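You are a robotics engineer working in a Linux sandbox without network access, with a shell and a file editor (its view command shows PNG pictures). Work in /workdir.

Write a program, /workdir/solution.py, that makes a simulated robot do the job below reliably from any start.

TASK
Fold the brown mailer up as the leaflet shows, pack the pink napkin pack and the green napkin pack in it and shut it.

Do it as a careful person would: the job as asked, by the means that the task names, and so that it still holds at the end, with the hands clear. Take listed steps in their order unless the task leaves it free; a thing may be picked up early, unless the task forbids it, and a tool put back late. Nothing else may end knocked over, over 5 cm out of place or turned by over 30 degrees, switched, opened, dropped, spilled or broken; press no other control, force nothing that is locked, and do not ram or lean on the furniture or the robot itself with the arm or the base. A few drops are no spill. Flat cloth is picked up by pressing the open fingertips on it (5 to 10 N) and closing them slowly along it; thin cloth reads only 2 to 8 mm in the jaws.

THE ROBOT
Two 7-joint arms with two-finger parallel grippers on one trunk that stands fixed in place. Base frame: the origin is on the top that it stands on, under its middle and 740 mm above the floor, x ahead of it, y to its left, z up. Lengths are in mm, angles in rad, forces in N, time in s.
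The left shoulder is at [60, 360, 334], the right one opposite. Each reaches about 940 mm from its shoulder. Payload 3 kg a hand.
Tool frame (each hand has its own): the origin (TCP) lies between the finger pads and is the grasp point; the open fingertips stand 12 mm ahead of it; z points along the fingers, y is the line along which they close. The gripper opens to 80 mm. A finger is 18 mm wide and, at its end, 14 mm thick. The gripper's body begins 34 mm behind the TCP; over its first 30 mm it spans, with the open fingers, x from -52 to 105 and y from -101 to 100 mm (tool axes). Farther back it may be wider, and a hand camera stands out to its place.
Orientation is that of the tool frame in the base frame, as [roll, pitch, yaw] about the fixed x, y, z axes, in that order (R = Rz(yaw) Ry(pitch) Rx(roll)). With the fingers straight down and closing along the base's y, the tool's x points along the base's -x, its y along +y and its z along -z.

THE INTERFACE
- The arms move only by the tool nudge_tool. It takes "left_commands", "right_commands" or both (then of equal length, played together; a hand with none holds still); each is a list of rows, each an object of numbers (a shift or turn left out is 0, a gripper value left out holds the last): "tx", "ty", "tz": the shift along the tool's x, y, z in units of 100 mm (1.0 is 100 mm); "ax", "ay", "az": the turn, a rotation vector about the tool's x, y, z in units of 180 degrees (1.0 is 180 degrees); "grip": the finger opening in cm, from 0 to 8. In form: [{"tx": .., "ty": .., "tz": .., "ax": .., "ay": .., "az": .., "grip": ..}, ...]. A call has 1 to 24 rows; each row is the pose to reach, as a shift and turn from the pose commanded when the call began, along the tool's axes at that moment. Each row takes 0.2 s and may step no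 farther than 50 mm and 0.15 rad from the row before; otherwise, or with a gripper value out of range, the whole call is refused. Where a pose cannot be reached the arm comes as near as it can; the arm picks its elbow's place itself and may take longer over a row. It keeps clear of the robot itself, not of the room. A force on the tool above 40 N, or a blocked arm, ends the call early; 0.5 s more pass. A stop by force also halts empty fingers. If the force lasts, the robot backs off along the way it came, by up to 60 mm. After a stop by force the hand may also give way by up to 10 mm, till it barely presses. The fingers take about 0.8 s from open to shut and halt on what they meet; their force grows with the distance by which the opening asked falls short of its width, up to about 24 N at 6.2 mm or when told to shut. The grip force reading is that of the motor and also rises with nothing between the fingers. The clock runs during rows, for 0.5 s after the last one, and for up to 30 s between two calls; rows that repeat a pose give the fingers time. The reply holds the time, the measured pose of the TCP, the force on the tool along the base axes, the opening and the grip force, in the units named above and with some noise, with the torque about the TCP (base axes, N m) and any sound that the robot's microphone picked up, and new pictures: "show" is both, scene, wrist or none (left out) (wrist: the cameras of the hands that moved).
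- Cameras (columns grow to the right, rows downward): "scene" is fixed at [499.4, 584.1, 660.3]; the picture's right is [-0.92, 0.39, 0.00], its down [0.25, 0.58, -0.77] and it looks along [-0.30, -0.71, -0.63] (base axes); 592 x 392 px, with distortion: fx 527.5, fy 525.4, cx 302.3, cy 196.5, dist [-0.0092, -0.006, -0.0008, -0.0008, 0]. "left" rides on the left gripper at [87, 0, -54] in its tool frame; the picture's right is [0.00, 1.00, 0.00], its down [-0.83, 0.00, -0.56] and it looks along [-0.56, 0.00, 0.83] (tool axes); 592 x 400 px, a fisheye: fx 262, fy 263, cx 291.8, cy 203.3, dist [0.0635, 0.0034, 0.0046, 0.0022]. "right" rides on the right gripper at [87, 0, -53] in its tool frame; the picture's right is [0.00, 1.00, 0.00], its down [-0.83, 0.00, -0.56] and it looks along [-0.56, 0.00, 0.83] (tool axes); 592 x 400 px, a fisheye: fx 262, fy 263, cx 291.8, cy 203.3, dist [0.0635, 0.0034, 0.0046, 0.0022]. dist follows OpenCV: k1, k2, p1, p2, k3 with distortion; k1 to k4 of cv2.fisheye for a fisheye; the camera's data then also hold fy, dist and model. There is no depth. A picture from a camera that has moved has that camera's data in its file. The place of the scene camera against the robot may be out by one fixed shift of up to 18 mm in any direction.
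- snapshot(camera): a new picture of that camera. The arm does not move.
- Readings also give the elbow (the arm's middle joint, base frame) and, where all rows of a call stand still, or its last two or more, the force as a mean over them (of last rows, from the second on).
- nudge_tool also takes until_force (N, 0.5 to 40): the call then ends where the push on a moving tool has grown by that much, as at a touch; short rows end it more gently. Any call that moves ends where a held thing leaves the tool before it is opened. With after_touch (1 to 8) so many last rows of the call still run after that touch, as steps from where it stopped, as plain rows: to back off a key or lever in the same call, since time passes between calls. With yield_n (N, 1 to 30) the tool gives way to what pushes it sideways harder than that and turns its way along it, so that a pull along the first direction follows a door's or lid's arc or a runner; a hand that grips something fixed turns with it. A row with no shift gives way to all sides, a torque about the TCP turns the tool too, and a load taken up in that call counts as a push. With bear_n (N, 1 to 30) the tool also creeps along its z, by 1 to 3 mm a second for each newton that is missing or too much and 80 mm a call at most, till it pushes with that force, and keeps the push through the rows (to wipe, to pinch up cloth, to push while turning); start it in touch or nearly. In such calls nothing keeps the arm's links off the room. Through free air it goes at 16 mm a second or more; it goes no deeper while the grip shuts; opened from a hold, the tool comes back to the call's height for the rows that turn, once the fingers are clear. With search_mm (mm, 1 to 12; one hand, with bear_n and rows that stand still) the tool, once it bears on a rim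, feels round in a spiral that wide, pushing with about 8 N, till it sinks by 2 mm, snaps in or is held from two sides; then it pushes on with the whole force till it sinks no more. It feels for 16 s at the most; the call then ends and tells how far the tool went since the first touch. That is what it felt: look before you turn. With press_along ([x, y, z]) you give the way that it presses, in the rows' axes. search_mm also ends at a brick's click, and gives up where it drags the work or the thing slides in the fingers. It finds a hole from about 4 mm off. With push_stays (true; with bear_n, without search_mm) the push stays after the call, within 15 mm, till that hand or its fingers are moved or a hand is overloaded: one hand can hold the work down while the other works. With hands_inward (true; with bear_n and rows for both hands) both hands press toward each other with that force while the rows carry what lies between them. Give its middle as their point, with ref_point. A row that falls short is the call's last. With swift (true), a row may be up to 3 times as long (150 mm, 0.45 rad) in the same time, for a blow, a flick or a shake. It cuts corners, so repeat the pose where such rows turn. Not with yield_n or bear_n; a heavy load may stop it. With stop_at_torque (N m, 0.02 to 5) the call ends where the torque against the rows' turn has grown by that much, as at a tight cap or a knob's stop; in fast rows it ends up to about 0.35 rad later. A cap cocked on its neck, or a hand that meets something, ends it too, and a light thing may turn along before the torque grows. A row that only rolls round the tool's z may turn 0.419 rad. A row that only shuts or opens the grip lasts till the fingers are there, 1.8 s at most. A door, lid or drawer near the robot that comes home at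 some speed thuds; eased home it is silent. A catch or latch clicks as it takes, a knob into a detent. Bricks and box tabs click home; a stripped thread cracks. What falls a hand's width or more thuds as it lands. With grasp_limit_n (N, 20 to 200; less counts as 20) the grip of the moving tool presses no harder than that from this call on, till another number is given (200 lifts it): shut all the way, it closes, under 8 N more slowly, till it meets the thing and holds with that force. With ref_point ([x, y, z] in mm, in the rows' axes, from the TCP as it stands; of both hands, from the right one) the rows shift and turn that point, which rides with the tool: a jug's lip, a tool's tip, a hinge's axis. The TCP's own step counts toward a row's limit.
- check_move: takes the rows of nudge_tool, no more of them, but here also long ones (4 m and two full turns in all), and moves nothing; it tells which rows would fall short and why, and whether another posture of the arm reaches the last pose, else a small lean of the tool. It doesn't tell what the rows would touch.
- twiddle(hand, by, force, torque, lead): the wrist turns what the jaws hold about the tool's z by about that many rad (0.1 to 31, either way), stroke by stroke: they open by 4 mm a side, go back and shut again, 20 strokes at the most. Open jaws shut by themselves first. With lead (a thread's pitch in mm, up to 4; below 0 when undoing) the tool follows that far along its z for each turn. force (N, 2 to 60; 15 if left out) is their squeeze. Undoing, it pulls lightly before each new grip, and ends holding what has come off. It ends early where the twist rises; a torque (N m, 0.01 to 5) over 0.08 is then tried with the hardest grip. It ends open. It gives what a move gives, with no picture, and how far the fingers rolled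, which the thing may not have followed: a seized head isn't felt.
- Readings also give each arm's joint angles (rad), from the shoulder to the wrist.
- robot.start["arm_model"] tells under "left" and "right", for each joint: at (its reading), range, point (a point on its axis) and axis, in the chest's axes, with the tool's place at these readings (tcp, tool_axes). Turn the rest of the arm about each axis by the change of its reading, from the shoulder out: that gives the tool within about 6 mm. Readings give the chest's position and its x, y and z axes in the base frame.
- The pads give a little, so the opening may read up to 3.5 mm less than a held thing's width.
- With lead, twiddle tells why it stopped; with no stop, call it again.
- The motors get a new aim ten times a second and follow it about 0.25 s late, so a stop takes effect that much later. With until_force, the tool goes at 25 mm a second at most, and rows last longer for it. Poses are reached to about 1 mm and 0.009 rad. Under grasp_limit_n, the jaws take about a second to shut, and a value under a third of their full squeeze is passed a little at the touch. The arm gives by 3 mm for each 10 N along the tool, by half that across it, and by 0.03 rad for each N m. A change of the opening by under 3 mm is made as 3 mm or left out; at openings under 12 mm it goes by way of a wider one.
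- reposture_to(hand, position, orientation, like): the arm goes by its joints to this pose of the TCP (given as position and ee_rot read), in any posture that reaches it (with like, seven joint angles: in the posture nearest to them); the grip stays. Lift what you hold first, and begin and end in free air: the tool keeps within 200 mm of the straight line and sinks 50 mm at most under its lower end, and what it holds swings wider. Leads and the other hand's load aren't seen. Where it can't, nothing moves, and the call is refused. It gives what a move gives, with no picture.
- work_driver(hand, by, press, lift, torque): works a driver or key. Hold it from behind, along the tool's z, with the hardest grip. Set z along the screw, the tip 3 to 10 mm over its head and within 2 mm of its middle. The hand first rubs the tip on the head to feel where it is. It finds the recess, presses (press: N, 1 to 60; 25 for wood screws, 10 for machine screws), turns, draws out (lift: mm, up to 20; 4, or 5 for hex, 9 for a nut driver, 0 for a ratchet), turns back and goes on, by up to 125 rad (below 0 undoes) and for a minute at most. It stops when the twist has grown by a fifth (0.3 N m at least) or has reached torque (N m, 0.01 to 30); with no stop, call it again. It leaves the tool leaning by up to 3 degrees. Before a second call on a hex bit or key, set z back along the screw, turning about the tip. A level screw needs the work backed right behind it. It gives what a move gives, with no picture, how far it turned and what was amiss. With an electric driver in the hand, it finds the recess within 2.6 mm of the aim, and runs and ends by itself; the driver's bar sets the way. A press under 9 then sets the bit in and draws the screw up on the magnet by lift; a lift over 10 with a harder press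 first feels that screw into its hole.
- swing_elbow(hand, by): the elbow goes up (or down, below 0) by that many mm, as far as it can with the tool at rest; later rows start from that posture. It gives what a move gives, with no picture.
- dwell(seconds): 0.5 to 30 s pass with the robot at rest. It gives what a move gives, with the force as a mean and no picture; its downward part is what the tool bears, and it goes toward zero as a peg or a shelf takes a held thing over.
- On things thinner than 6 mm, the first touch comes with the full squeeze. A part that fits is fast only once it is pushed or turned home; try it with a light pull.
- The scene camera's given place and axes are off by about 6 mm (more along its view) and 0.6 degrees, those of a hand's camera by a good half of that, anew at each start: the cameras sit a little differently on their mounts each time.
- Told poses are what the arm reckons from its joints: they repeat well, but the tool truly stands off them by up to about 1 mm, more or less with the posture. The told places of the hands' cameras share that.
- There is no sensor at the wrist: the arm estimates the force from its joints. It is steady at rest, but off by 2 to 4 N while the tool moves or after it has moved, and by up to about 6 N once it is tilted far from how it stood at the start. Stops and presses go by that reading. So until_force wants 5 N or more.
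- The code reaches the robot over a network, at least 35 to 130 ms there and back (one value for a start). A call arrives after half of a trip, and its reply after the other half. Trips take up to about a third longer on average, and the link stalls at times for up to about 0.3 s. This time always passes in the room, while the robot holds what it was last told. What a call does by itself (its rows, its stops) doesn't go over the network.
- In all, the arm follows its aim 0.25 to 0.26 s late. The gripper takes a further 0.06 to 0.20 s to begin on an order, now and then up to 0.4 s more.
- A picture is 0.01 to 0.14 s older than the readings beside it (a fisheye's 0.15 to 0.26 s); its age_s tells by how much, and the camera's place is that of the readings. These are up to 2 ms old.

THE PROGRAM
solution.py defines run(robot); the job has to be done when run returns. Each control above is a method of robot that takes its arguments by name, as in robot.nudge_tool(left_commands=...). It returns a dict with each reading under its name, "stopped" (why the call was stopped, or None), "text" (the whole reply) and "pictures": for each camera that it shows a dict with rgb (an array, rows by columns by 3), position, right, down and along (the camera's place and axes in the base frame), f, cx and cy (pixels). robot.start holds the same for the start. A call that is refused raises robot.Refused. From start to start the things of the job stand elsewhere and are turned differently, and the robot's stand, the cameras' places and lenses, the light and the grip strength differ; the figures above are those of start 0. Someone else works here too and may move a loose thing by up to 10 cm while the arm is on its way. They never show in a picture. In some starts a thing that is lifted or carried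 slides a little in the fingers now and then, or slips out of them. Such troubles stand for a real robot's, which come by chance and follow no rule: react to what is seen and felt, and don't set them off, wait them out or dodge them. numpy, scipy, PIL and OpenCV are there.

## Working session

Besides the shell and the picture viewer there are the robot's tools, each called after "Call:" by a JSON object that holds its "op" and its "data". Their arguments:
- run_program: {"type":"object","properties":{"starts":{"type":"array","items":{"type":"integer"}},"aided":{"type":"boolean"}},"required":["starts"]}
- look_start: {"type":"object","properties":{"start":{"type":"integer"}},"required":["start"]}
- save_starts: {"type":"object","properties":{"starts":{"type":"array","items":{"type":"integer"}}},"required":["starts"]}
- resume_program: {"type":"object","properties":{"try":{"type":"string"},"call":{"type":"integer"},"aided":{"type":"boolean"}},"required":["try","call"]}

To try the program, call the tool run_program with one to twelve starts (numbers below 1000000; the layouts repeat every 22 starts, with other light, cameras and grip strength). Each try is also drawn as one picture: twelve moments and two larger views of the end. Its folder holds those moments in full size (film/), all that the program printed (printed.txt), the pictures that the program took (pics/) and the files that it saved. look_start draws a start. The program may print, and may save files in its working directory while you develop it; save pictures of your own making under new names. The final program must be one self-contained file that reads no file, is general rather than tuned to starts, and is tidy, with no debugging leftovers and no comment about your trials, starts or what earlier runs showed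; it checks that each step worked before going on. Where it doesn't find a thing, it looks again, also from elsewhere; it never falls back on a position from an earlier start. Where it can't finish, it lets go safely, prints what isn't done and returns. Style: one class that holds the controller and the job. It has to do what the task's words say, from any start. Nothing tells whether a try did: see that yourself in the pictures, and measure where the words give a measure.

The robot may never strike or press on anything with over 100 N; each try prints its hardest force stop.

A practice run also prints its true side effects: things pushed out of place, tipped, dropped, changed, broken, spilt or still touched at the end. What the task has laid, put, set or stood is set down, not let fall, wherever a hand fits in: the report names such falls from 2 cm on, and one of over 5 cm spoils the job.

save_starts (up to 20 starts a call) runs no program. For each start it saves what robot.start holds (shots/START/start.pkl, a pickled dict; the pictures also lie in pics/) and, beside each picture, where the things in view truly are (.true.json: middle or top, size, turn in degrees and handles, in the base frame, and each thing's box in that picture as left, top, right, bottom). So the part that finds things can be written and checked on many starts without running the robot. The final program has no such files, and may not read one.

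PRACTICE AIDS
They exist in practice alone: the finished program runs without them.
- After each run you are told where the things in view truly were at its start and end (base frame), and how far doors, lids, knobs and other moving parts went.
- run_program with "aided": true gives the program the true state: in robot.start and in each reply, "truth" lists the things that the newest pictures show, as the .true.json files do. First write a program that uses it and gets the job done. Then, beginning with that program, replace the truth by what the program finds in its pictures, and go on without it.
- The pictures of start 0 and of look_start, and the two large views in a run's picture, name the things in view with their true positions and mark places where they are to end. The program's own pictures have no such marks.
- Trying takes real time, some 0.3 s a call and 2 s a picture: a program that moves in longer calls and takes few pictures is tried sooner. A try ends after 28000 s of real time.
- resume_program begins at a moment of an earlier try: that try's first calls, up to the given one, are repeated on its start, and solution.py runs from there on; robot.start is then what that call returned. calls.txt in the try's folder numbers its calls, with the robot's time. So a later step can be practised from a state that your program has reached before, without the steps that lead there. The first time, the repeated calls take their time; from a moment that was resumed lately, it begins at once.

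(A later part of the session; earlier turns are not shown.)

```bash
cd /workdir/dev; wc -l parts/*; cat parts/1_head.py
```

```text
  249 parts/1_head.py
  274 parts/2_arm.py
  154 parts/3_move.py
  316 parts/4_see.py
  196 parts/5_strokes.py
  532 parts/6_job.py
 1721 total
"""Fold a roll-end mailer, pack two napkin packs in it and shut it, with two arms.

Lengths are in mm, joint angles in rad and all other angles in degrees. Poses are 4 x 4
matrices. The mailer's frame lies under the middle of its base, y towards the lid, z up.
A stroke is a list of legs, and a leg is a list of (tool pose, finger opening).
"""
import itertools
from collections import namedtuple
from contextlib import contextmanager, suppress

import cv2
import numpy as np
from scipy.ndimage import map_coordinates
from scipy.optimize import least_squares
from scipy.sparse.csgraph import dijkstra
from scipy.spatial.transform import Rotation

HANDS = ("left", "right")
OTHER = {"left": "right", "right": "left"}
SIDES = {"left": -1, "right": 1}
UP = np.array([0.0, 0.0, 1.0])
EYE = np.eye(4)
FLIP_X = np.diag([-1.0, 1, 1, 1])
FLIP_Y = np.diag([1.0, -1, 1, 1])


def unit(vector):
    vector = np.asarray(vector, float)
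    return vector / np.linalg.norm(vector, axis=-1, keepdims=True)


def cos_sin(angle):
    return np.cos(np.radians(angle)), np.sin(np.radians(angle))


def pose(point=(0, 0, 0), turn=(0, 0, 0)):
    """The pose with this origin and rotation vector."""
    result = np.eye(4)
    result[:3, :3] = cv2.Rodrigues(np.radians(np.array(turn, float)))[0]
    result[:3, 3] = point
    return result


def about(point, turn):
    """A turn about an axis through a point."""
    return pose(point, turn) @ pose(np.negative(point))


def lying(place):
    """Poses on the table for places (..., 3) given as x, y and yaw."""
    place = np.asarray(place, float)
    cos, sin = cos_sin(place[..., 2])
    result = np.tile(EYE, place.shape[:-1] + (1, 1))
    result[..., 0, 0] = result[..., 1, 1] = cos
    result[..., 1, 0], result[..., 0, 1] = sin, -sin
    result[..., :2, 3] = place[..., :2]
    return result


def carry(frame, points):
    """Points (n, 3) of one or more frames, in the frames' parent."""
    return points @ frame[..., :3, :3].swapaxes(-1, -2) + frame[..., None, :3, 3]


def grid(*axes):
    return np.array(list(itertools.product(*axes)), float)


def wrap(angle):
    return (angle + 180) % 360 - 180


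def effort(places, other):
    """How far places (..., 3) are from another one; a degree counts as much as a mm."""
    return np.linalg.norm((places - other)[..., :2], axis=-1) + np.abs(wrap(places[..., 2] - other[2]))


def tool(tip, along, camera):
    """The tool pose with the middle of the fingertips at tip."""
    along = unit(along)
    camera = unit(camera - along * (along @ camera))
    result = np.eye(4)
    result[:3] = np.column_stack([camera, np.cross(along, camera), along, tip - 12 * along])
    return result


def jaws(point, lean, toward, camera, across=0):
    """A hand that closes along toward and leans that way; point lies across from its tips' middle."""
    toward = np.array([*toward, 0.0])
    cos, sin = cos_sin(lean)
    tip = np.asarray(point) - across * (cos * toward - sin * UP)
    return tool(tip, -sin * toward - cos * UP, camera * np.cross(toward, UP))


def tipped(point, lean, toward):
    """A hand that has its camera on the side toward and leans that way."""
    toward = np.array([*toward, 0.0])
    cos, sin = cos_sin(lean)
    return tool(np.asarray(point, float), -sin * toward - cos * UP, toward)


def shifted(leg, x=0, y=0, z=0, gap=None):
    """A leg of one pose: the last pose of leg, shifted."""
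    return [(pose((x, y, z)) @ leg[-1][0], leg[-1][1] if gap is None else gap)]


def mirrored(stroke, side):
    """A stroke written for the mailer's right side, on the given side."""
    return [[(FLIP_X @ aim @ FLIP_Y if side < 0 else aim, gap) for aim, gap in leg] for leg in stroke]


def distance(first, second):
    """The shift and the turn between two poses."""
    cos = (np.trace(first[:3, :3].T @ second[:3, :3]) - 1) / 2
    return np.linalg.norm(second[:3, 3] - first[:3, 3]), np.degrees(np.arccos(np.clip(cos, -1, 1)))


def between(first, second, step, turn):
    """Evenly spaced poses after first, up to second."""
    count = int(max(1, np.ceil(np.max(np.divide(distance(first, second), (step, turn))))))
    swing = Rotation.from_matrix(first[:3, :3].T @ second[:3, :3]).as_rotvec(degrees=True)
    shift = second[:3, 3] - first[:3, 3]
    return [pose(shift * share) @ first @ pose(turn=swing * share)
            for share in np.arange(1, count + 1) / count]


# The right arm (the left one is its mirror image): joints, and balls that stand for its links.
SHOULDER = np.array([60.0, -360.0, 0.0])
LOWEST = np.array([-2.862, -1.728, -2.862, 0.72, -2.862, -0.576, -3.648])
HIGHEST = np.array([2.862, 1.728, 2.862, 3.037, 2.862, 3.124, 2.077])
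JOINT_SIGN = np.array([1.0, 1, 1, -1, 1, -1, 1])
JOINT_ZERO = np.array([0, 0, 0, 0, 0, np.pi, np.pi / 4])
LINKS = [pose(turn=(twist, 0, 0)) @ pose((length, 0, offset)) for length, twist, offset in (
    (0, 0, 334), (0, -90, 0), (0, 90, 316), (82.5, 90, 0), (-82.5, -90, 384), (0, 90, 0), (88, 90, 0))]
FLANGE = pose((0, 0, 207.2), (0, 0, 135))
BALLS = np.array([  # link, x, y, z, radius
    (0, 0, 0, 30, 80), (0, 0, 0, 110, 62), (0, -90, 0, 20, 85),
    (1, 0, 0, -150, 57), (1, 0, -40, -75, 62), (1, 0, -75, 0, 66),
    (2, 0, 0, 0, 60), (2, 0, 0, 75, 66), (2, 0, -75, 40, 62), (2, 0, -170, 0, 57),
    (3, 0, 0, -90, 57), (3, 41, 30, -45, 62), (3, 82, 60, 0, 64),
    (4, 0, 0, 60, 64), (4, -41, 55, 30, 62), (4, -82, 115, 0, 57),
    (5, 0, 10, -215, 57), (5, 0, 45, -165, 44), (5, 0, 76, -120, 35), (5, 0, 95, -70, 38),
    (5, 0, 70, 0, 54), (5, 0, 97, -5, 50),
    (6, 0, 0, 5, 57), (6, 44, 15, 0, 54), (6, 88, -15, 0, 50), (6, 88, 45, 0, 51),
    (7, 0, 0, 78, 49), (7, 55, 55, 84, 24),
    (8, 0, 0, -70, 38), (8, 0, 36, -70, 38), (8, 0, -36, -70, 38), (8, 0, 70, -58, 34),
    (8, 0, -70, -58, 34), (8, 0, 72, -80, 34), (8, 0, -72, -80, 34), (8, -40, 0, -70, 26),
    (8, 94, 0, -70, 21), (8, 62, 0, -84, 15), (8, 0, 0, -10, 24),
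    (8, 0, 45, -8, 22), (8, 0, -45, -8, 22)], float)
BALL_LINK, BALL_RADIUS = BALLS[:, 0].astype(int), BALLS[:, 4]
BALL_CENTRE = np.column_stack([BALLS[:, 1:4], np.ones(len(BALLS))])
ROOT, OUTER, WRIST, HAND = BALL_LINK <= 2, BALL_LINK >= 3, BALL_LINK >= 5, BALL_LINK == 8
SWINGING = OUTER & (np.arange(len(BALLS)) < 24)  # the balls whose place a tool pose leaves open
SWIVELS = (0, -0.35, 0.35, -0.7, 0.7, -1.1, 1.1, -1.5, 1.5)
HOME = tipped((170, -750, 330), 0, (-1, 0))
LENS = np.array([87.0, 0.0, -54.0])  # a hand's camera, in the tool's frame
AMPLE = 22  # a clearance that needs no bettering
# The clearances that a way should keep, how much less at its ends, and what a hop costs that keeps no more.
DEMANDS = (33, 2, 0), (15, 6, 4), (5, 12, 12), (-20, 35, 40)
TALLEST = 270  # nothing on the table is taller
JUT = 20  # a fingertip gets under card that juts this far over the table's edge
INLAND = [(0, 0, 55)]  # the middle of the folded mailer keeps this far from the table's edge
BACKED = [(-70, -59, 20)]  # the table lies under the hand that holds the front wall
LID_HOLDS = (-8, 16, -1), (-5, 22, 1), (-20, 12, 1), (-45, 0, 1)  # holds on the front wall that clear the wings

# Obstacles are boxes: frame, lowest corner, highest corner.
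POST = [(EYE, (-44, -44, 0), (44, 44, 80)), (EYE, (-100, -32, 75), (55, 32, 110)),
        (EYE, (-20, -20, 0), (20, 20, 1000))]
ARM_FEET = [(EYE, (-95, y - 90, 0), (135, y + 90, 300)) for y in (-360, 360)]

# The mailer's blank: for each panel its parent, a point and the axis of its crease, and its outline.
CARD = 3.0
PANELS = {
    "base": (None, None, None, [(-98.2, -59), (98.2, -59), (98.2, 59), (-98.2, 59)]),
    "front wall": ("base", (0, -59), (-1, 0), [(-94.8, -116.7), (94.8, -116.7), (94.8, -59), (-94.8, -59)]),
    "back wall": ("base", (0, 59), (1, 0), [(-94.8, 59), (94.8, 59), (94.8, 117.7), (-94.8, 117.7)]),
    "lid": ("back wall", (0, 117.7), (1, 0), [(-86, 117.7), (86, 117.7), (86, 232.3), (-86, 232.3)]),
    "tuck": ("lid", (0, 232.3), (1, 0), [(80.5, 232.3), (80.5, 264), (75, 278), (61, 283.3),
                                         (-61, 283.3), (-75, 278), (-80.5, 264), (-80.5, 232.3)])}
EAR = [(94.8, 61.5), (145, 61.5), (148, 64.5), (148, 98), (124, 112), (94.8, 114)]
SIDE_PANELS = {
    "front ear": ("front wall", [(x, -y) for x, y in EAR]),
    "back ear": ("back wall", EAR),
    "outer wall": ("base", [(98.2, -59.3), (157.3, -59.3), (157.3, 59.3), (98.2, 59.3)]),
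    "wall top": ("{} outer wall", [(157.3, -55), (164.2, -55), (164.2, 55), (157.3, 55)]),
    "inner wall": ("{} wall top", [(164.2, -55), (219.5, -52.5), (219.5, 52.5), (164.2, 55)]),
    "wing": ("lid", [(86, 121), (98, 125), (113, 136), (126, 152), (134.5, 168), (134.5, 206), (86, 224)])}
PANELS.update({
    f"{side} {name}": (parent.format(side), (sign * outline[0][0], 0), (0, -sign),
                       [(sign * x, y) for x, y in outline])
    for side, sign in SIDES.items() for name, (parent, outline) in SIDE_PANELS.items()})
LID, TUCK = 114.6, 51.7  # their lengths
SET = 0.595  # the share of its widest fold that a crease keeps
EAR_SET = 70  # an ear folded less than this is in the side wall's way
WING_SET = 83  # a wing folded less than this lands on the side wall
PACK = np.array([105.0, 52.0, 16.0])
PINCH = 48  # the opening that holds a pack without crushing it
GRASPS = [(lean, offset, skew) for lean, offset in ((0, 22), (-25, -25), (-25, 25), (25, 30), (-42, -30))
          for skew in (0, -20, 20)]
COLOURS = ("pink", "green")

# The kinds of pixels, and their tints: log(red / green) and log(blue / green), less the table's.
UNSEEN, TABLE, FLOOR, WHITE, BROWN, PINK, GREEN = range(7)
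TINTS = np.array([(0, 0), (0.04, -0.175), (0.19, -0.23), (0.39, -0.5), (0.48, -0.13), (-0.12, -0.45)], np.float32)
ROOM = (TABLE, FLOOR)
FRINGE = 0.8  # a thing's colour spreads by so many pixels past its edge
GOOD_MATCH, FAIR_MATCH = 0.012, 0.06  # shares of a silhouette that a picture may belie
OVERVIEWS = ((70, -600), 180, -4, 450), ((260, -150), 180, 6, 480)  # target, bearing, tilt, distance
CELL = 2  # the map of the table's plane
MAP = np.stack(np.meshgrid(np.arange(-600, 900, CELL), np.arange(-1100, 1100, CELL), 0, indexing="ij"), -1)[:, :, 0]


# A task: the working hand, the ways to make each of its strokes, the ways in which the other hand may
# hold the mailer meanwhile (none: it rests), the points of the mailer (x, y, how far) that have to lie
# so far inside the table's edge (below 0: outside of it), and the side of the mailer that is worked on.
Task = namedtuple("Task", "hand strokes holds points side", defaults=((), (), None))


class Setback(Exception):
    """A step did not go as it should."""


class MailerJob:
    """The controller and the job."""

    def __init__(self, robot):
        self.robot = robot
        self.reading = dict(robot.start)
        self.aim = {hand: self.measured(hand) for hand in HANDS}
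        self.place = None
        self.angles = dict.fromkeys(PANELS, 0.0)
        self.packs = {}
        self.carried = self.grasp = None
        self.holds = {}
        self.doubted = self.station = None
        self.failures = []
        self.clicks = 0
        self.bent, self.locked = set(), set()
        self.shut = False
        self.chance = np.random.default_rng(0)
        self.blank_rings = np.array([self.rings(outline, CARD) for *_, outline in PANELS.values()])
        self.table_tints = {}
        self.mounts = dict.fromkeys(HANDS, EYE)
        # Until it has been surveyed, the table counts as endless and as covered with tall things.
        self.table = np.array([(1.0, 0.0, 9999.0)])
        self.clutter = np.full(MAP.shape[:2], -999.0)
        self.seen_angles = dict(self.angles)
        self.packed = {}
```

```bash
cd /workdir/dev; cat parts/2_arm.py
```

```text
    # ---------------------------------------------------------------- the arms' model

    @staticmethod
    def link_frames(joints):
        """The frames of the right arm's links and tool for postures (..., 7)."""
        angle = joints * JOINT_SIGN + JOINT_ZERO
        frames = np.empty(joints.shape[:-1] + (9, 4, 4))
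        frames[..., 0, :, :] = pose(SHOULDER)
        for index, link in enumerate(LINKS):
            parent = frames[..., index, :, :]
            frame = (parent.reshape(-1, 4) @ link).reshape(parent.shape)
            cos, sin = np.cos(angle[..., index, None]), np.sin(angle[..., index, None])
            frames[..., index + 1, :, 0] = frame[..., 0] * cos + frame[..., 1] * sin
            frames[..., index + 1, :, 1] = frame[..., 1] * cos - frame[..., 0] * sin
            frames[..., index + 1, :, 2:] = frame[..., 2:]
        frames[..., 8, :, :] = frames[..., 7, :, :] @ FLANGE
        return frames

    @staticmethod
    def as_right(hand, frame):
        return FLIP_Y @ frame @ FLIP_Y if hand == "left" else frame

    def follow(self, hand, joints, goal, rounds=3, free=np.ones(7)):
        """The postures that the arm takes on its way to goal, and by how much they miss it."""
        goal = self.as_right(hand, goal)
        for done in range(rounds + 1):
            frames = self.link_frames(joints)
            tcp = frames[..., 8, :, :]
            shift = goal[..., :3, 3] - tcp[..., :3, 3]
            if done == rounds:
                askew = np.abs(tcp[..., :3, :3] - goal[..., :3, :3]).max((-1, -2))
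                return joints, np.linalg.norm(shift, axis=-1) + 100 * askew
            turn = np.cross(tcp[..., :3, :3], goal[..., :3, :3], axis=-2).sum(-1) / 2
            axes = frames[..., 1:8, :3, 2] * (JOINT_SIGN * free)[:, None]
            arms = tcp[..., None, :3, 3] - frames[..., 1:8, :3, 3]
            effect = np.concatenate([np.cross(axes, arms) / 1000, axes], -1)
            wanted = np.concatenate([shift / 1000, turn], -1)[..., None]
            step = (effect @ np.linalg.solve(effect.swapaxes(-1, -2) @ effect + 3e-5 * np.eye(6), wanted))[..., 0]
            joints = joints + step / np.maximum(1, 2 * np.abs(step).max(-1, keepdims=True))

    def posture(self, hand, goal, swivel):
        """Elbow-up postures for goal, with the upper arm rolled by swivel."""
        own = self.as_right(hand, goal)
        wrist = own[..., :3, 3] - 207 * own[..., :3, 2] - SHOULDER
        reach = np.hypot(wrist[..., 0], wrist[..., 1])
        joints = np.zeros(np.broadcast(reach, swivel).shape + (7,))
        joints[..., 1] = np.clip((reach - 480) / 350, -0.7, 1.2)
        joints[..., 0] = np.arctan2(wrist[..., 1], wrist[..., 0]) - 0.9 * np.asarray(swivel)
        joints[..., 2] = swivel
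        joints[..., 3] = np.clip(3.7 - reach / 340, 0.8, 2.8)
        joints[..., 5] = np.pi - joints[..., 1] - joints[..., 3]
        axes = self.link_frames(joints)[..., 8, :3, :3].swapaxes(-1, -2) @ own[..., :3, :3]
        joints[..., 6] = np.arctan2(axes[..., 1, 0] - axes[..., 0, 1], axes[..., 0, 0] + axes[..., 1, 1])
        return self.unwound(self.follow(hand, joints, goal, 9, np.arange(7) != 2)[0])

    @staticmethod
    def unwound(joints):
        middle = (LOWEST[6] + HIGHEST[6]) / 2
        joints[..., 6] = middle + np.radians(wrap(np.degrees(joints[..., 6] - middle)))
        return joints

    def joints(self, hand):
        return np.array(self.reading[f"{hand}_joint angles"], float)

    def balls(self, hand, joints):
        frames = self.link_frames(joints)[..., BALL_LINK, :3, :]
        return np.einsum("...kij,kj->...ki", frames, BALL_CENTRE) * (1, SIDES[hand], 1)

    @staticmethod
    def ball_gaps(first, second, first_radius=BALL_RADIUS, second_radius=BALL_RADIUS):
        squares = ((first ** 2).sum(-1)[..., None] + (second ** 2).sum(-1)[..., None, :]
                   - 2 * first @ second.swapaxes(-1, -2))
        return np.sqrt(np.maximum(squares, 0)) - first_radius[:, None] - second_radius

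    @staticmethod
    def box_gap(points, radius, boxes):
        """The least distance of balls (..., n, 3) from the boxes; below 0 inside."""
        least = np.full(points.shape[:-2], 999.0)
        for frame, low, high in boxes:
            local = (points - frame[..., None, :3, 3]) @ frame[..., :3, :3]
            out = np.maximum(np.subtract(low, local), local - high)
            gap = np.linalg.norm(np.maximum(out, 0), axis=-1) + np.minimum(out.max(-1), 0) - radius
            least = np.minimum(least, gap.min(-1, initial=999))
        return least

    def table_gap(self, balls, which):
        balls = balls[..., which, :]
        return (np.hypot(np.minimum(self.on_table(balls), 0), np.maximum(balls[..., 2], 0)) - BALL_RADIUS[which]).min(-1)

    def clutter_gap(self, points, radius):
        """The least distance of balls (..., n, 3) from what else stands on the table."""
        cell = np.clip((points[..., :2] - MAP[0, 0, :2]) / CELL, 0, np.subtract(MAP.shape[:2], 1)).astype(int)
        beside, above = self.clutter[cell[..., 0], cell[..., 1]], points[..., 2] - TALLEST
        inside = np.minimum(np.maximum(beside, above), 0)
        return (np.hypot(np.maximum(beside, 0), np.maximum(above, 0)) + inside - radius).min(-1)

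    def clearance(self, joints, balls):
        """How far postures keep from their joints' ends, themselves, the table and the furniture."""
        arm = OUTER & ~HAND
        own = self.ball_gaps(balls[..., WRIST, :], balls[..., ROOT, :], BALL_RADIUS[WRIST], BALL_RADIUS[ROOT])
        return np.min([400 * np.minimum(joints - LOWEST, HIGHEST - joints).min(-1), own.min((-1, -2)),
                       self.table_gap(balls, arm),
                       self.box_gap(balls[..., OUTER, :], BALL_RADIUS[OUTER], POST) - 4,
                       self.clutter_gap(balls[..., OUTER, :], BALL_RADIUS[OUTER])], 0)

    def apart(self, first, second):
        """The distance between the arms; a stroke itself keeps the two hands apart."""
        return (self.ball_gaps(first, second) + 76 * np.outer(HAND, HAND) - 8 * HAND - 8 * HAND[:, None]).min((-1, -2))

    # ---------------------------------------------------------------- the mailer's model

    @staticmethod
    def panel_frames(angles):
        """For each panel, what takes it from the flat blank to its place in the mailer's frame."""
        frames = {None: EYE}
        for name, (parent, point, axis, _) in PANELS.items():
            fold = about((*point, CARD / 2), np.array([*axis, 0]) * angles[name]) if parent else EYE
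            frames[name] = frames[parent] @ fold
        return frames

    def outlines(self, angles, step=30):
        """Points round each panel, in the mailer's frame."""
        frames, points = self.panel_frames(angles), {}
        for name, (*_, outline) in PANELS.items():
            corners = np.array([(x, y, CARD / 2) for x, y in outline])
            points[name] = carry(frames[name], np.vstack([
                np.linspace(start, end, int(np.linalg.norm(end - start) / step) + 1, endpoint=False)
                for start, end in zip(corners, np.roll(corners, -1, 0))]))
        return points

    def card_boxes(self, frame):
        """Boxes round the panels that stand up."""
        return [(frame, points.min(0), points.max(0))
                for points in self.outlines(self.angles).values() if points[:, 2].max() > 20]

    def pack_boxes(self, but=None):
        return [(lying(place), PACK * (-0.5, -0.5, 0), PACK * (0.5, 0.5, 1))
                for colour, place in self.packs.items() if colour != but]

    def on_table(self, points):
        """How far points (..., 2 or 3) lie inside the table's edges."""
        return (self.table[:, 2] - points[..., :2] @ self.table[:, :2].T).min(-1)

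    def room(self, places):
        """How much room the mailer has at these places, and how safely it lies on the table."""
        frames = lying(places)
        points = np.vstack(list(self.outlines(self.angles).values()))
        weight = carry(frames, points.mean(0)[None])[..., 0, :]
        standing = carry(frames, points[points[:, 2] > 8])
        return np.min([self.on_table(weight) - 10, self.on_table(frames[..., :3, 3]) - 10,
                       self.clutter_gap(carry(frames, points), 0),
                       self.box_gap(carry(frames, points), 0, self.pack_boxes()),
                       self.box_gap(standing, 0, POST + ARM_FEET)], 0)

    # ---------------------------------------------------------------- planning

    @staticmethod
    def landmarks(stroke):
        """Enough poses along a stroke to plan it by."""
        kept = [stroke[0][0][0]]
        for leg in stroke:
            for index, (aim, _) in enumerate(leg, 1):
                corner = len(leg) < 3 or index == len(leg)
                if np.max(np.divide(distance(kept[-1], aim), (10, 3) if corner else (40, 12))) > 1:
                    kept += between(kept[-1], aim, 75, 25)
        return np.array(kept)

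    def sweep(self, hand, paths, frames, joints=None):
        """Clearance, first posture and balls for tool paths (n, k, 4, 4), for each swivel."""
        if joints is None:
            joints = self.posture(hand, paths[:, None, 0], SWIVELS)
        first, swept, least = joints, [], 999
        boxes = self.card_boxes(EYE)
        for index in range(paths.shape[1]):
            joints, miss = self.follow(hand, joints, paths[:, None, index])
            balls = self.balls(hand, joints)
            card = [(frames[:, None, min(index, frames.shape[1] - 1)], low, high) for _, low, high in boxes]
            least = np.minimum(least, np.min([
                self.clearance(joints, balls), np.where(miss > 3, -miss, 999),
                self.box_gap(balls[..., SWINGING, :], BALL_RADIUS[SWINGING], card) + 8], 0))
            swept.append(balls)
        return least, first, np.stack(swept, 2)

    def solo_sweep(self, hand, paths, frames, joints=None):
        """A sweep while the other arm rests."""
        least, first, swept = self.sweep(hand, paths, frames, joints)
        return np.minimum(least, self.apart(swept, self.balls(OTHER[hand], self.home_posture())).min(-1)), first, swept

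    def options(self, hand, frames, ways):
        """Sweeps of all ways to make a stroke, as (clearance, way, first posture, balls)."""
        found = []
        for way in ways:
            least, first, swept = self.sweep(hand, frames[:, None] @ self.landmarks(way), frames[:, None])
            least = np.minimum(least, 1.5 * AMPLE) - 2 * np.abs(SWIVELS)
            found += [(least[:, index], way, first[:, index], swept[:, index]) for index in range(len(SWIVELS))]
        return found

    def plan(self, frames, task, other=None):
        """The clearance that a task leaves at each frame, and the best choices at the first one.

        Without a hold, the other arm rests, or stands in the posture other.
        """
        hand, strokes, holds = task[:3]
        work = [self.options(hand, frames, ways) for ways in strokes]
        resting = self.balls(OTHER[hand], self.home_posture() if other is None else other)
        holders = self.options(OTHER[hand], frames, holds) or [
            (np.full(len(frames), 999.0), None, [None], np.tile(resting, (len(frames), 1, 1, 1)))]
        best, chosen = np.full(len(frames), -999.0), None
        for least, hold, hold_posture, hold_balls in holders:
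            least, choice = np.minimum(least, self.jut(frames, task)), [(hold, hold_posture[0])]
            for options in work:
                top, pick = np.full(len(frames), -999.0), None
                for own, way, posture, balls in options:
                    value = np.minimum(own, least)
                    live = value > np.maximum(top, best)
                    if live.any():
                        gap = self.apart(balls[live], hold_balls[live, -1:]).min(1)
                        value[live] = np.minimum(value[live], gap)
                        if live[0] and value[0] > top[0]:
                            pick = (way, posture[0])
                        top[live] = np.maximum(top[live], value[live])
                least = np.minimum(least, top)
                choice.append(pick)
            if least[0] > best[0]:
                chosen = choice
            best = np.maximum(best, least)
        return best, chosen

    @staticmethod
    def tasks(sides, strokes, holds, points):
        """A task that is written for the mailer's right side, on these sides and for either hand."""
        return [Task(hand, [[mirrored(way, SIDES[side]) for way in ways] for ways in strokes],
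                     [mirrored(hold, SIDES[side]) for hold in holds], np.multiply(points, (SIDES[side], 1, 1)), side)
                for side in sides for hand in HANDS]

    @staticmethod
    def sketch(task):
        """A task cut down to one pose for each way, which is quick to plan."""
        return task._replace(strokes=[[[way[len(way) // 2][-1:]] for way in ways] for ways in task.strokes],
                             holds=[[hold[-1][-1:]] for hold in task.holds])

    def jut(self, frames, task):
        """By how much a task's points lie farther inside the table's edge than they must, or outside."""
        points = np.reshape(task.points, (-1, 3))
        spare = np.sign(points[:, 2]) * (self.on_table(carry(frames, points * (1, 1, 0))) - points[:, 2])
        return spare.min(1, initial=2 * AMPLE)

    def grasp_plan(self, hand, colour, grasps):
        """The clearance, stroke and first posture of the best way, however odd, to take up a pack."""
        frame, mailer = lying(self.packs[colour]), lying(self.place)
        boxes = self.card_boxes(mailer)
        best, home = (-999, None, None), self.home_posture()
        for (lean, offset, skew), end in itertools.product(grasps, (1, -1)):
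            oddness = abs(lean) / 3 + abs(skew) / 4
            if 1.5 * AMPLE - oddness < best[0] + 4:
                continue
            stroke = self.pick_stroke(end, lean, offset, skew)
            path = frame @ self.landmarks(stroke)
            seeds = np.tile(self.posture(hand, path[0], 0), (75, 1))
            swing, seeds[:, 2], seeds[:, 4] = grid((-1.1, 0, 1.1), (-1.1, -0.5, 0, 0.5, 1.1), (-2.2, -1, 0, 1, 2.2)).T
            seeds[:, 0] += swing
            seeds[:, 3] = np.minimum(seeds[:, 3], 2.8)
            seeds = self.unwound(self.follow(hand, seeds, path[0], 20)[0])
            least, _, swept = self.solo_sweep(hand, path[None], mailer[None, None], seeds[None])
            least = np.minimum(least[0], self.box_gap(swept[0][..., HAND, :], BALL_RADIUS[HAND], boxes).min(-1) + 10)
            score = np.minimum(least, 1.5 * AMPLE) - np.abs(seeds[:, [2, 4]]) @ (2, 3) - oddness
            index = score.argmax()
            if least[index] > 0 and score[index] > best[0] and self.open_way(hand, seeds[index], home, self.place):
                best = (score[index], stroke, seeds[index])
        return best

    def home_posture(self):
        return self.posture("right", HOME, 0)
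```

```bash
cd /workdir/dev; cat parts/3_move.py
```

```text
    # ---------------------------------------------------------------- moving

    def call(self, control, **arguments):
        try:
            reply = getattr(self.robot, control)(**arguments)
        except self.robot.Refused as refusal:
            raise Setback(f"{control} was refused: {refusal}") from refusal
        self.reading.update(reply)
        self.clicks += str(reply.get("heard")).count("click")
        return reply

    def measured(self, hand):
        turn = Rotation.from_euler("xyz", self.reading[f"{hand}_ee_rot"]).as_rotvec(degrees=True)
        return pose(self.reading[f"{hand}_position"], turn)

    def opening(self, hand):
        return self.reading[f"{hand}_gripper_width"]

    def wait(self, seconds):
        self.call("dwell", seconds=seconds)

    def move(self, hand, leg, step=40, turn=8, frame=None, laden=False, **options):
        """Take the tool along a leg (of the mailer's frame, unless told), by such steps a row.

        Unless the hand is laden, card may come and go between its fingers.
        """
        frame = lying(self.place) if frame is None else frame
        rows = [(self.aim[hand], None)]
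        for aim, gap in leg:
            rows += [(part, gap) for part in between(rows[-1][0], frame @ aim, step, turn)]
        rows = rows[1:]
        while rows:
            batch = rows[:24]
            reply = self.call("nudge_tool", **{f"{hand}_commands": [self.row(hand, *row) for row in batch]}, **options)
            stop = reply["stopped"]
            if stop:
                self.aim = {each: self.measured(each) for each in HANDS}
                if laden or "left the tool" not in stop:
                    raise Setback(f"the {hand} hand was {stop}")
                rows = rows[np.argmin([sum(distance(self.aim[hand], aim)) for aim, _ in batch]):]
                continue
            self.aim[hand], rows = batch[-1][0], rows[24:]
            give = 5 + 0.4 * np.linalg.norm(reply[f"{hand}_contact_force"])
            if distance(self.aim[hand], self.measured(hand))[0] > give:
                self.aim[hand] = self.measured(hand)
                raise Setback(f"the {hand} hand fell short of its aim")

    def row(self, hand, aim, gap):
        change = np.linalg.inv(self.aim[hand]) @ aim
        turn = Rotation.from_matrix(change[:3, :3]).as_rotvec() / np.pi
        row = dict(zip(("tx", "ty", "tz", "ax", "ay", "az"), map(float, [*change[:3, 3] / 100, *turn])))
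        return row if gap is None else {**row, "grip": float(gap) / 10}

    def grip(self, hand, gap):
        self.move(hand, [(self.aim[hand], gap)], frame=EYE)

    def rise(self, hand, height):
        self.move(hand, shifted([(self.aim[hand], None)], z=height), step=25, frame=EYE)

    def waypoints(self, hand, start, goal):
        """Postures that a way may pass: some near its ends, and some high over the table."""
        ends = self.as_right(hand, self.link_frames(np.array([start, goal]))[:, 8])
        lifts = np.array([pose(lift) for lift in ((0, 0, 80), (0, 0, 170), (80, 0, 170), (-60, 0, 170), (0, 80, 170),
                                                  (0, -80, 170), (120, 0, 20), (200, 0, 90), (140, 0, 250))])
        lifted = [self.follow(hand, np.tile(joints, (len(lifts), 1)), lifts @ end, 6)[0]
                  for joints, end in zip((start, goal), ends)]
        aloft = np.array([tipped((x, -SIDES[hand] * y, 360), 0, (-1, 0)) for x, y in grid((330, 480), (0, 250, 500))])
        high = np.vstack([self.posture(hand, aloft, swivel) for swivel in {0, round(goal[2]), round(start[2])}]
                         + [self.home_posture()])
        rolled = [np.append(joints[:6], roll) for joints in high for roll in (start[6], goal[6])]
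        return np.vstack([*lifted, rolled])

    def route(self, hand, start, goal, other, place, demands):
        """Postures that lead from start to goal, clear of the other arm and of the mailer at place; or None."""
        boxes = self.pack_boxes(self.carried) + ([] if place is None else self.card_boxes(lying(place)))
        other = self.balls(OTHER[hand], other)
        costs = np.array([cost for *_, cost in demands] + [np.inf])

        def gaps(joints):
            balls = self.balls(hand, joints)
            return np.stack([self.clearance(joints, balls), self.ball_gaps(balls, other).min((-1, -2)),
                             self.box_gap(balls[:, OUTER], BALL_RADIUS[OUTER] + 45 * bool(self.carried), boxes),
                             self.table_gap(balls, HAND) - 10], -1), balls[:, HAND].mean(1)

        def grade(joints):
            """How many of the demands postures fail; near the way's tight ends, less is asked of them."""
            found, points = gaps(joints)
            away = np.linalg.norm(points[:, None] - end_points, axis=-1)
            expected = (end_gaps + 0.12 * away[..., None]).min(1)
            return sum((found < np.minimum(expected - give, wanted)).any(1) for wanted, give, _ in demands)

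        end_gaps, end_points = gaps(np.array([start, goal]))
        nodes = np.vstack([start, goal, self.waypoints(hand, start, goal)])
        for _ in range(4):
            grades = grade(nodes)
            grades = np.maximum(grades, grades[:, None])
            length, checked = np.abs(nodes[:, None] - nodes).max(-1) + 0.8, set()
            while len(checked) < 400:
                total, before = dijkstra(length + costs[grades], indices=0, return_predecessors=True)
                if np.isinf(total[1]):
                    break
                way = [1]
                while way[0]:
                    way.insert(0, before[way[0]])
                pair = next((pair for pair in list(zip(way, way[1:]))[::-1] if pair not in checked), None)
                if not pair:
                    return nodes[way]
                checked.add(pair)
                grades[pair] = grade(np.linspace(*nodes[list(pair)], int(length[pair] * 24) - 16)).max()
            more = np.repeat([start, goal], 60, 0) + self.chance.normal(0, 0.3, (120, 7))
            nodes = np.vstack([nodes, more[grade(more) < 2]])
        return None

    def open_way(self, hand, goal, other, place):
        """Whether an arm gets from its rest to a posture with room to spare."""
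        return self.route(hand, self.home_posture(), goal, other, place, DEMANDS[:2]) is not None

    def take_posture(self, hand, joints, like=None):
        aim = self.as_right(hand, self.link_frames(joints)[8])
        try:
            reply = self.call("reposture_to", hand=hand, position=aim[:3, 3].tolist(),
                              orientation=Rotation.from_matrix(aim[:3, :3]).as_euler("xyz").tolist(),
                              like=(joints if like is None else like).tolist())
        except Setback:
            self.move(hand, [(aim, None)], frame=EYE)
            return
        self.aim[hand] = self.measured(hand) if reply["stopped"] else aim
        if reply["stopped"]:
            raise Setback(f"the {hand} arm was stopped: {reply['stopped']}")

    def travel(self, hand, goal, demands=DEMANDS[:3]):
        """Go through free air to a posture, by hops so short that the tool's way is nearly straight."""
        if np.abs(goal - self.joints(hand)).max() < 0.03:
            return
        nodes = self.route(hand, self.joints(hand), goal, self.joints(OTHER[hand]), self.place, demands)
        if nodes is None:
            raise Setback(f"the {hand} arm finds no free way")
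        for start, end in zip(nodes, nodes[1:]):
            way = self.link_frames(np.linspace(start, end, 7))[:, 8, :3, 3]
            bow = np.linalg.norm(way - np.linspace(way[0], way[-1], 7), axis=1).max()
            for joints in np.linspace(start, end, int(np.sqrt(bow / 35)) + 2)[1:]:
                self.take_posture(hand, joints)
        error = self.joints(hand) - goal
        if np.abs(error).max() > 0.06:
            self.take_posture(hand, goal, goal - error)

    def resting(self, hand):
        return np.abs(self.joints(hand) - self.home_posture()).max() < 0.25

    def rest(self, *hands, demands=DEMANDS[:3]):
        for hand in hands:
            if not self.resting(hand):
                self.travel(hand, self.home_posture(), demands)
```

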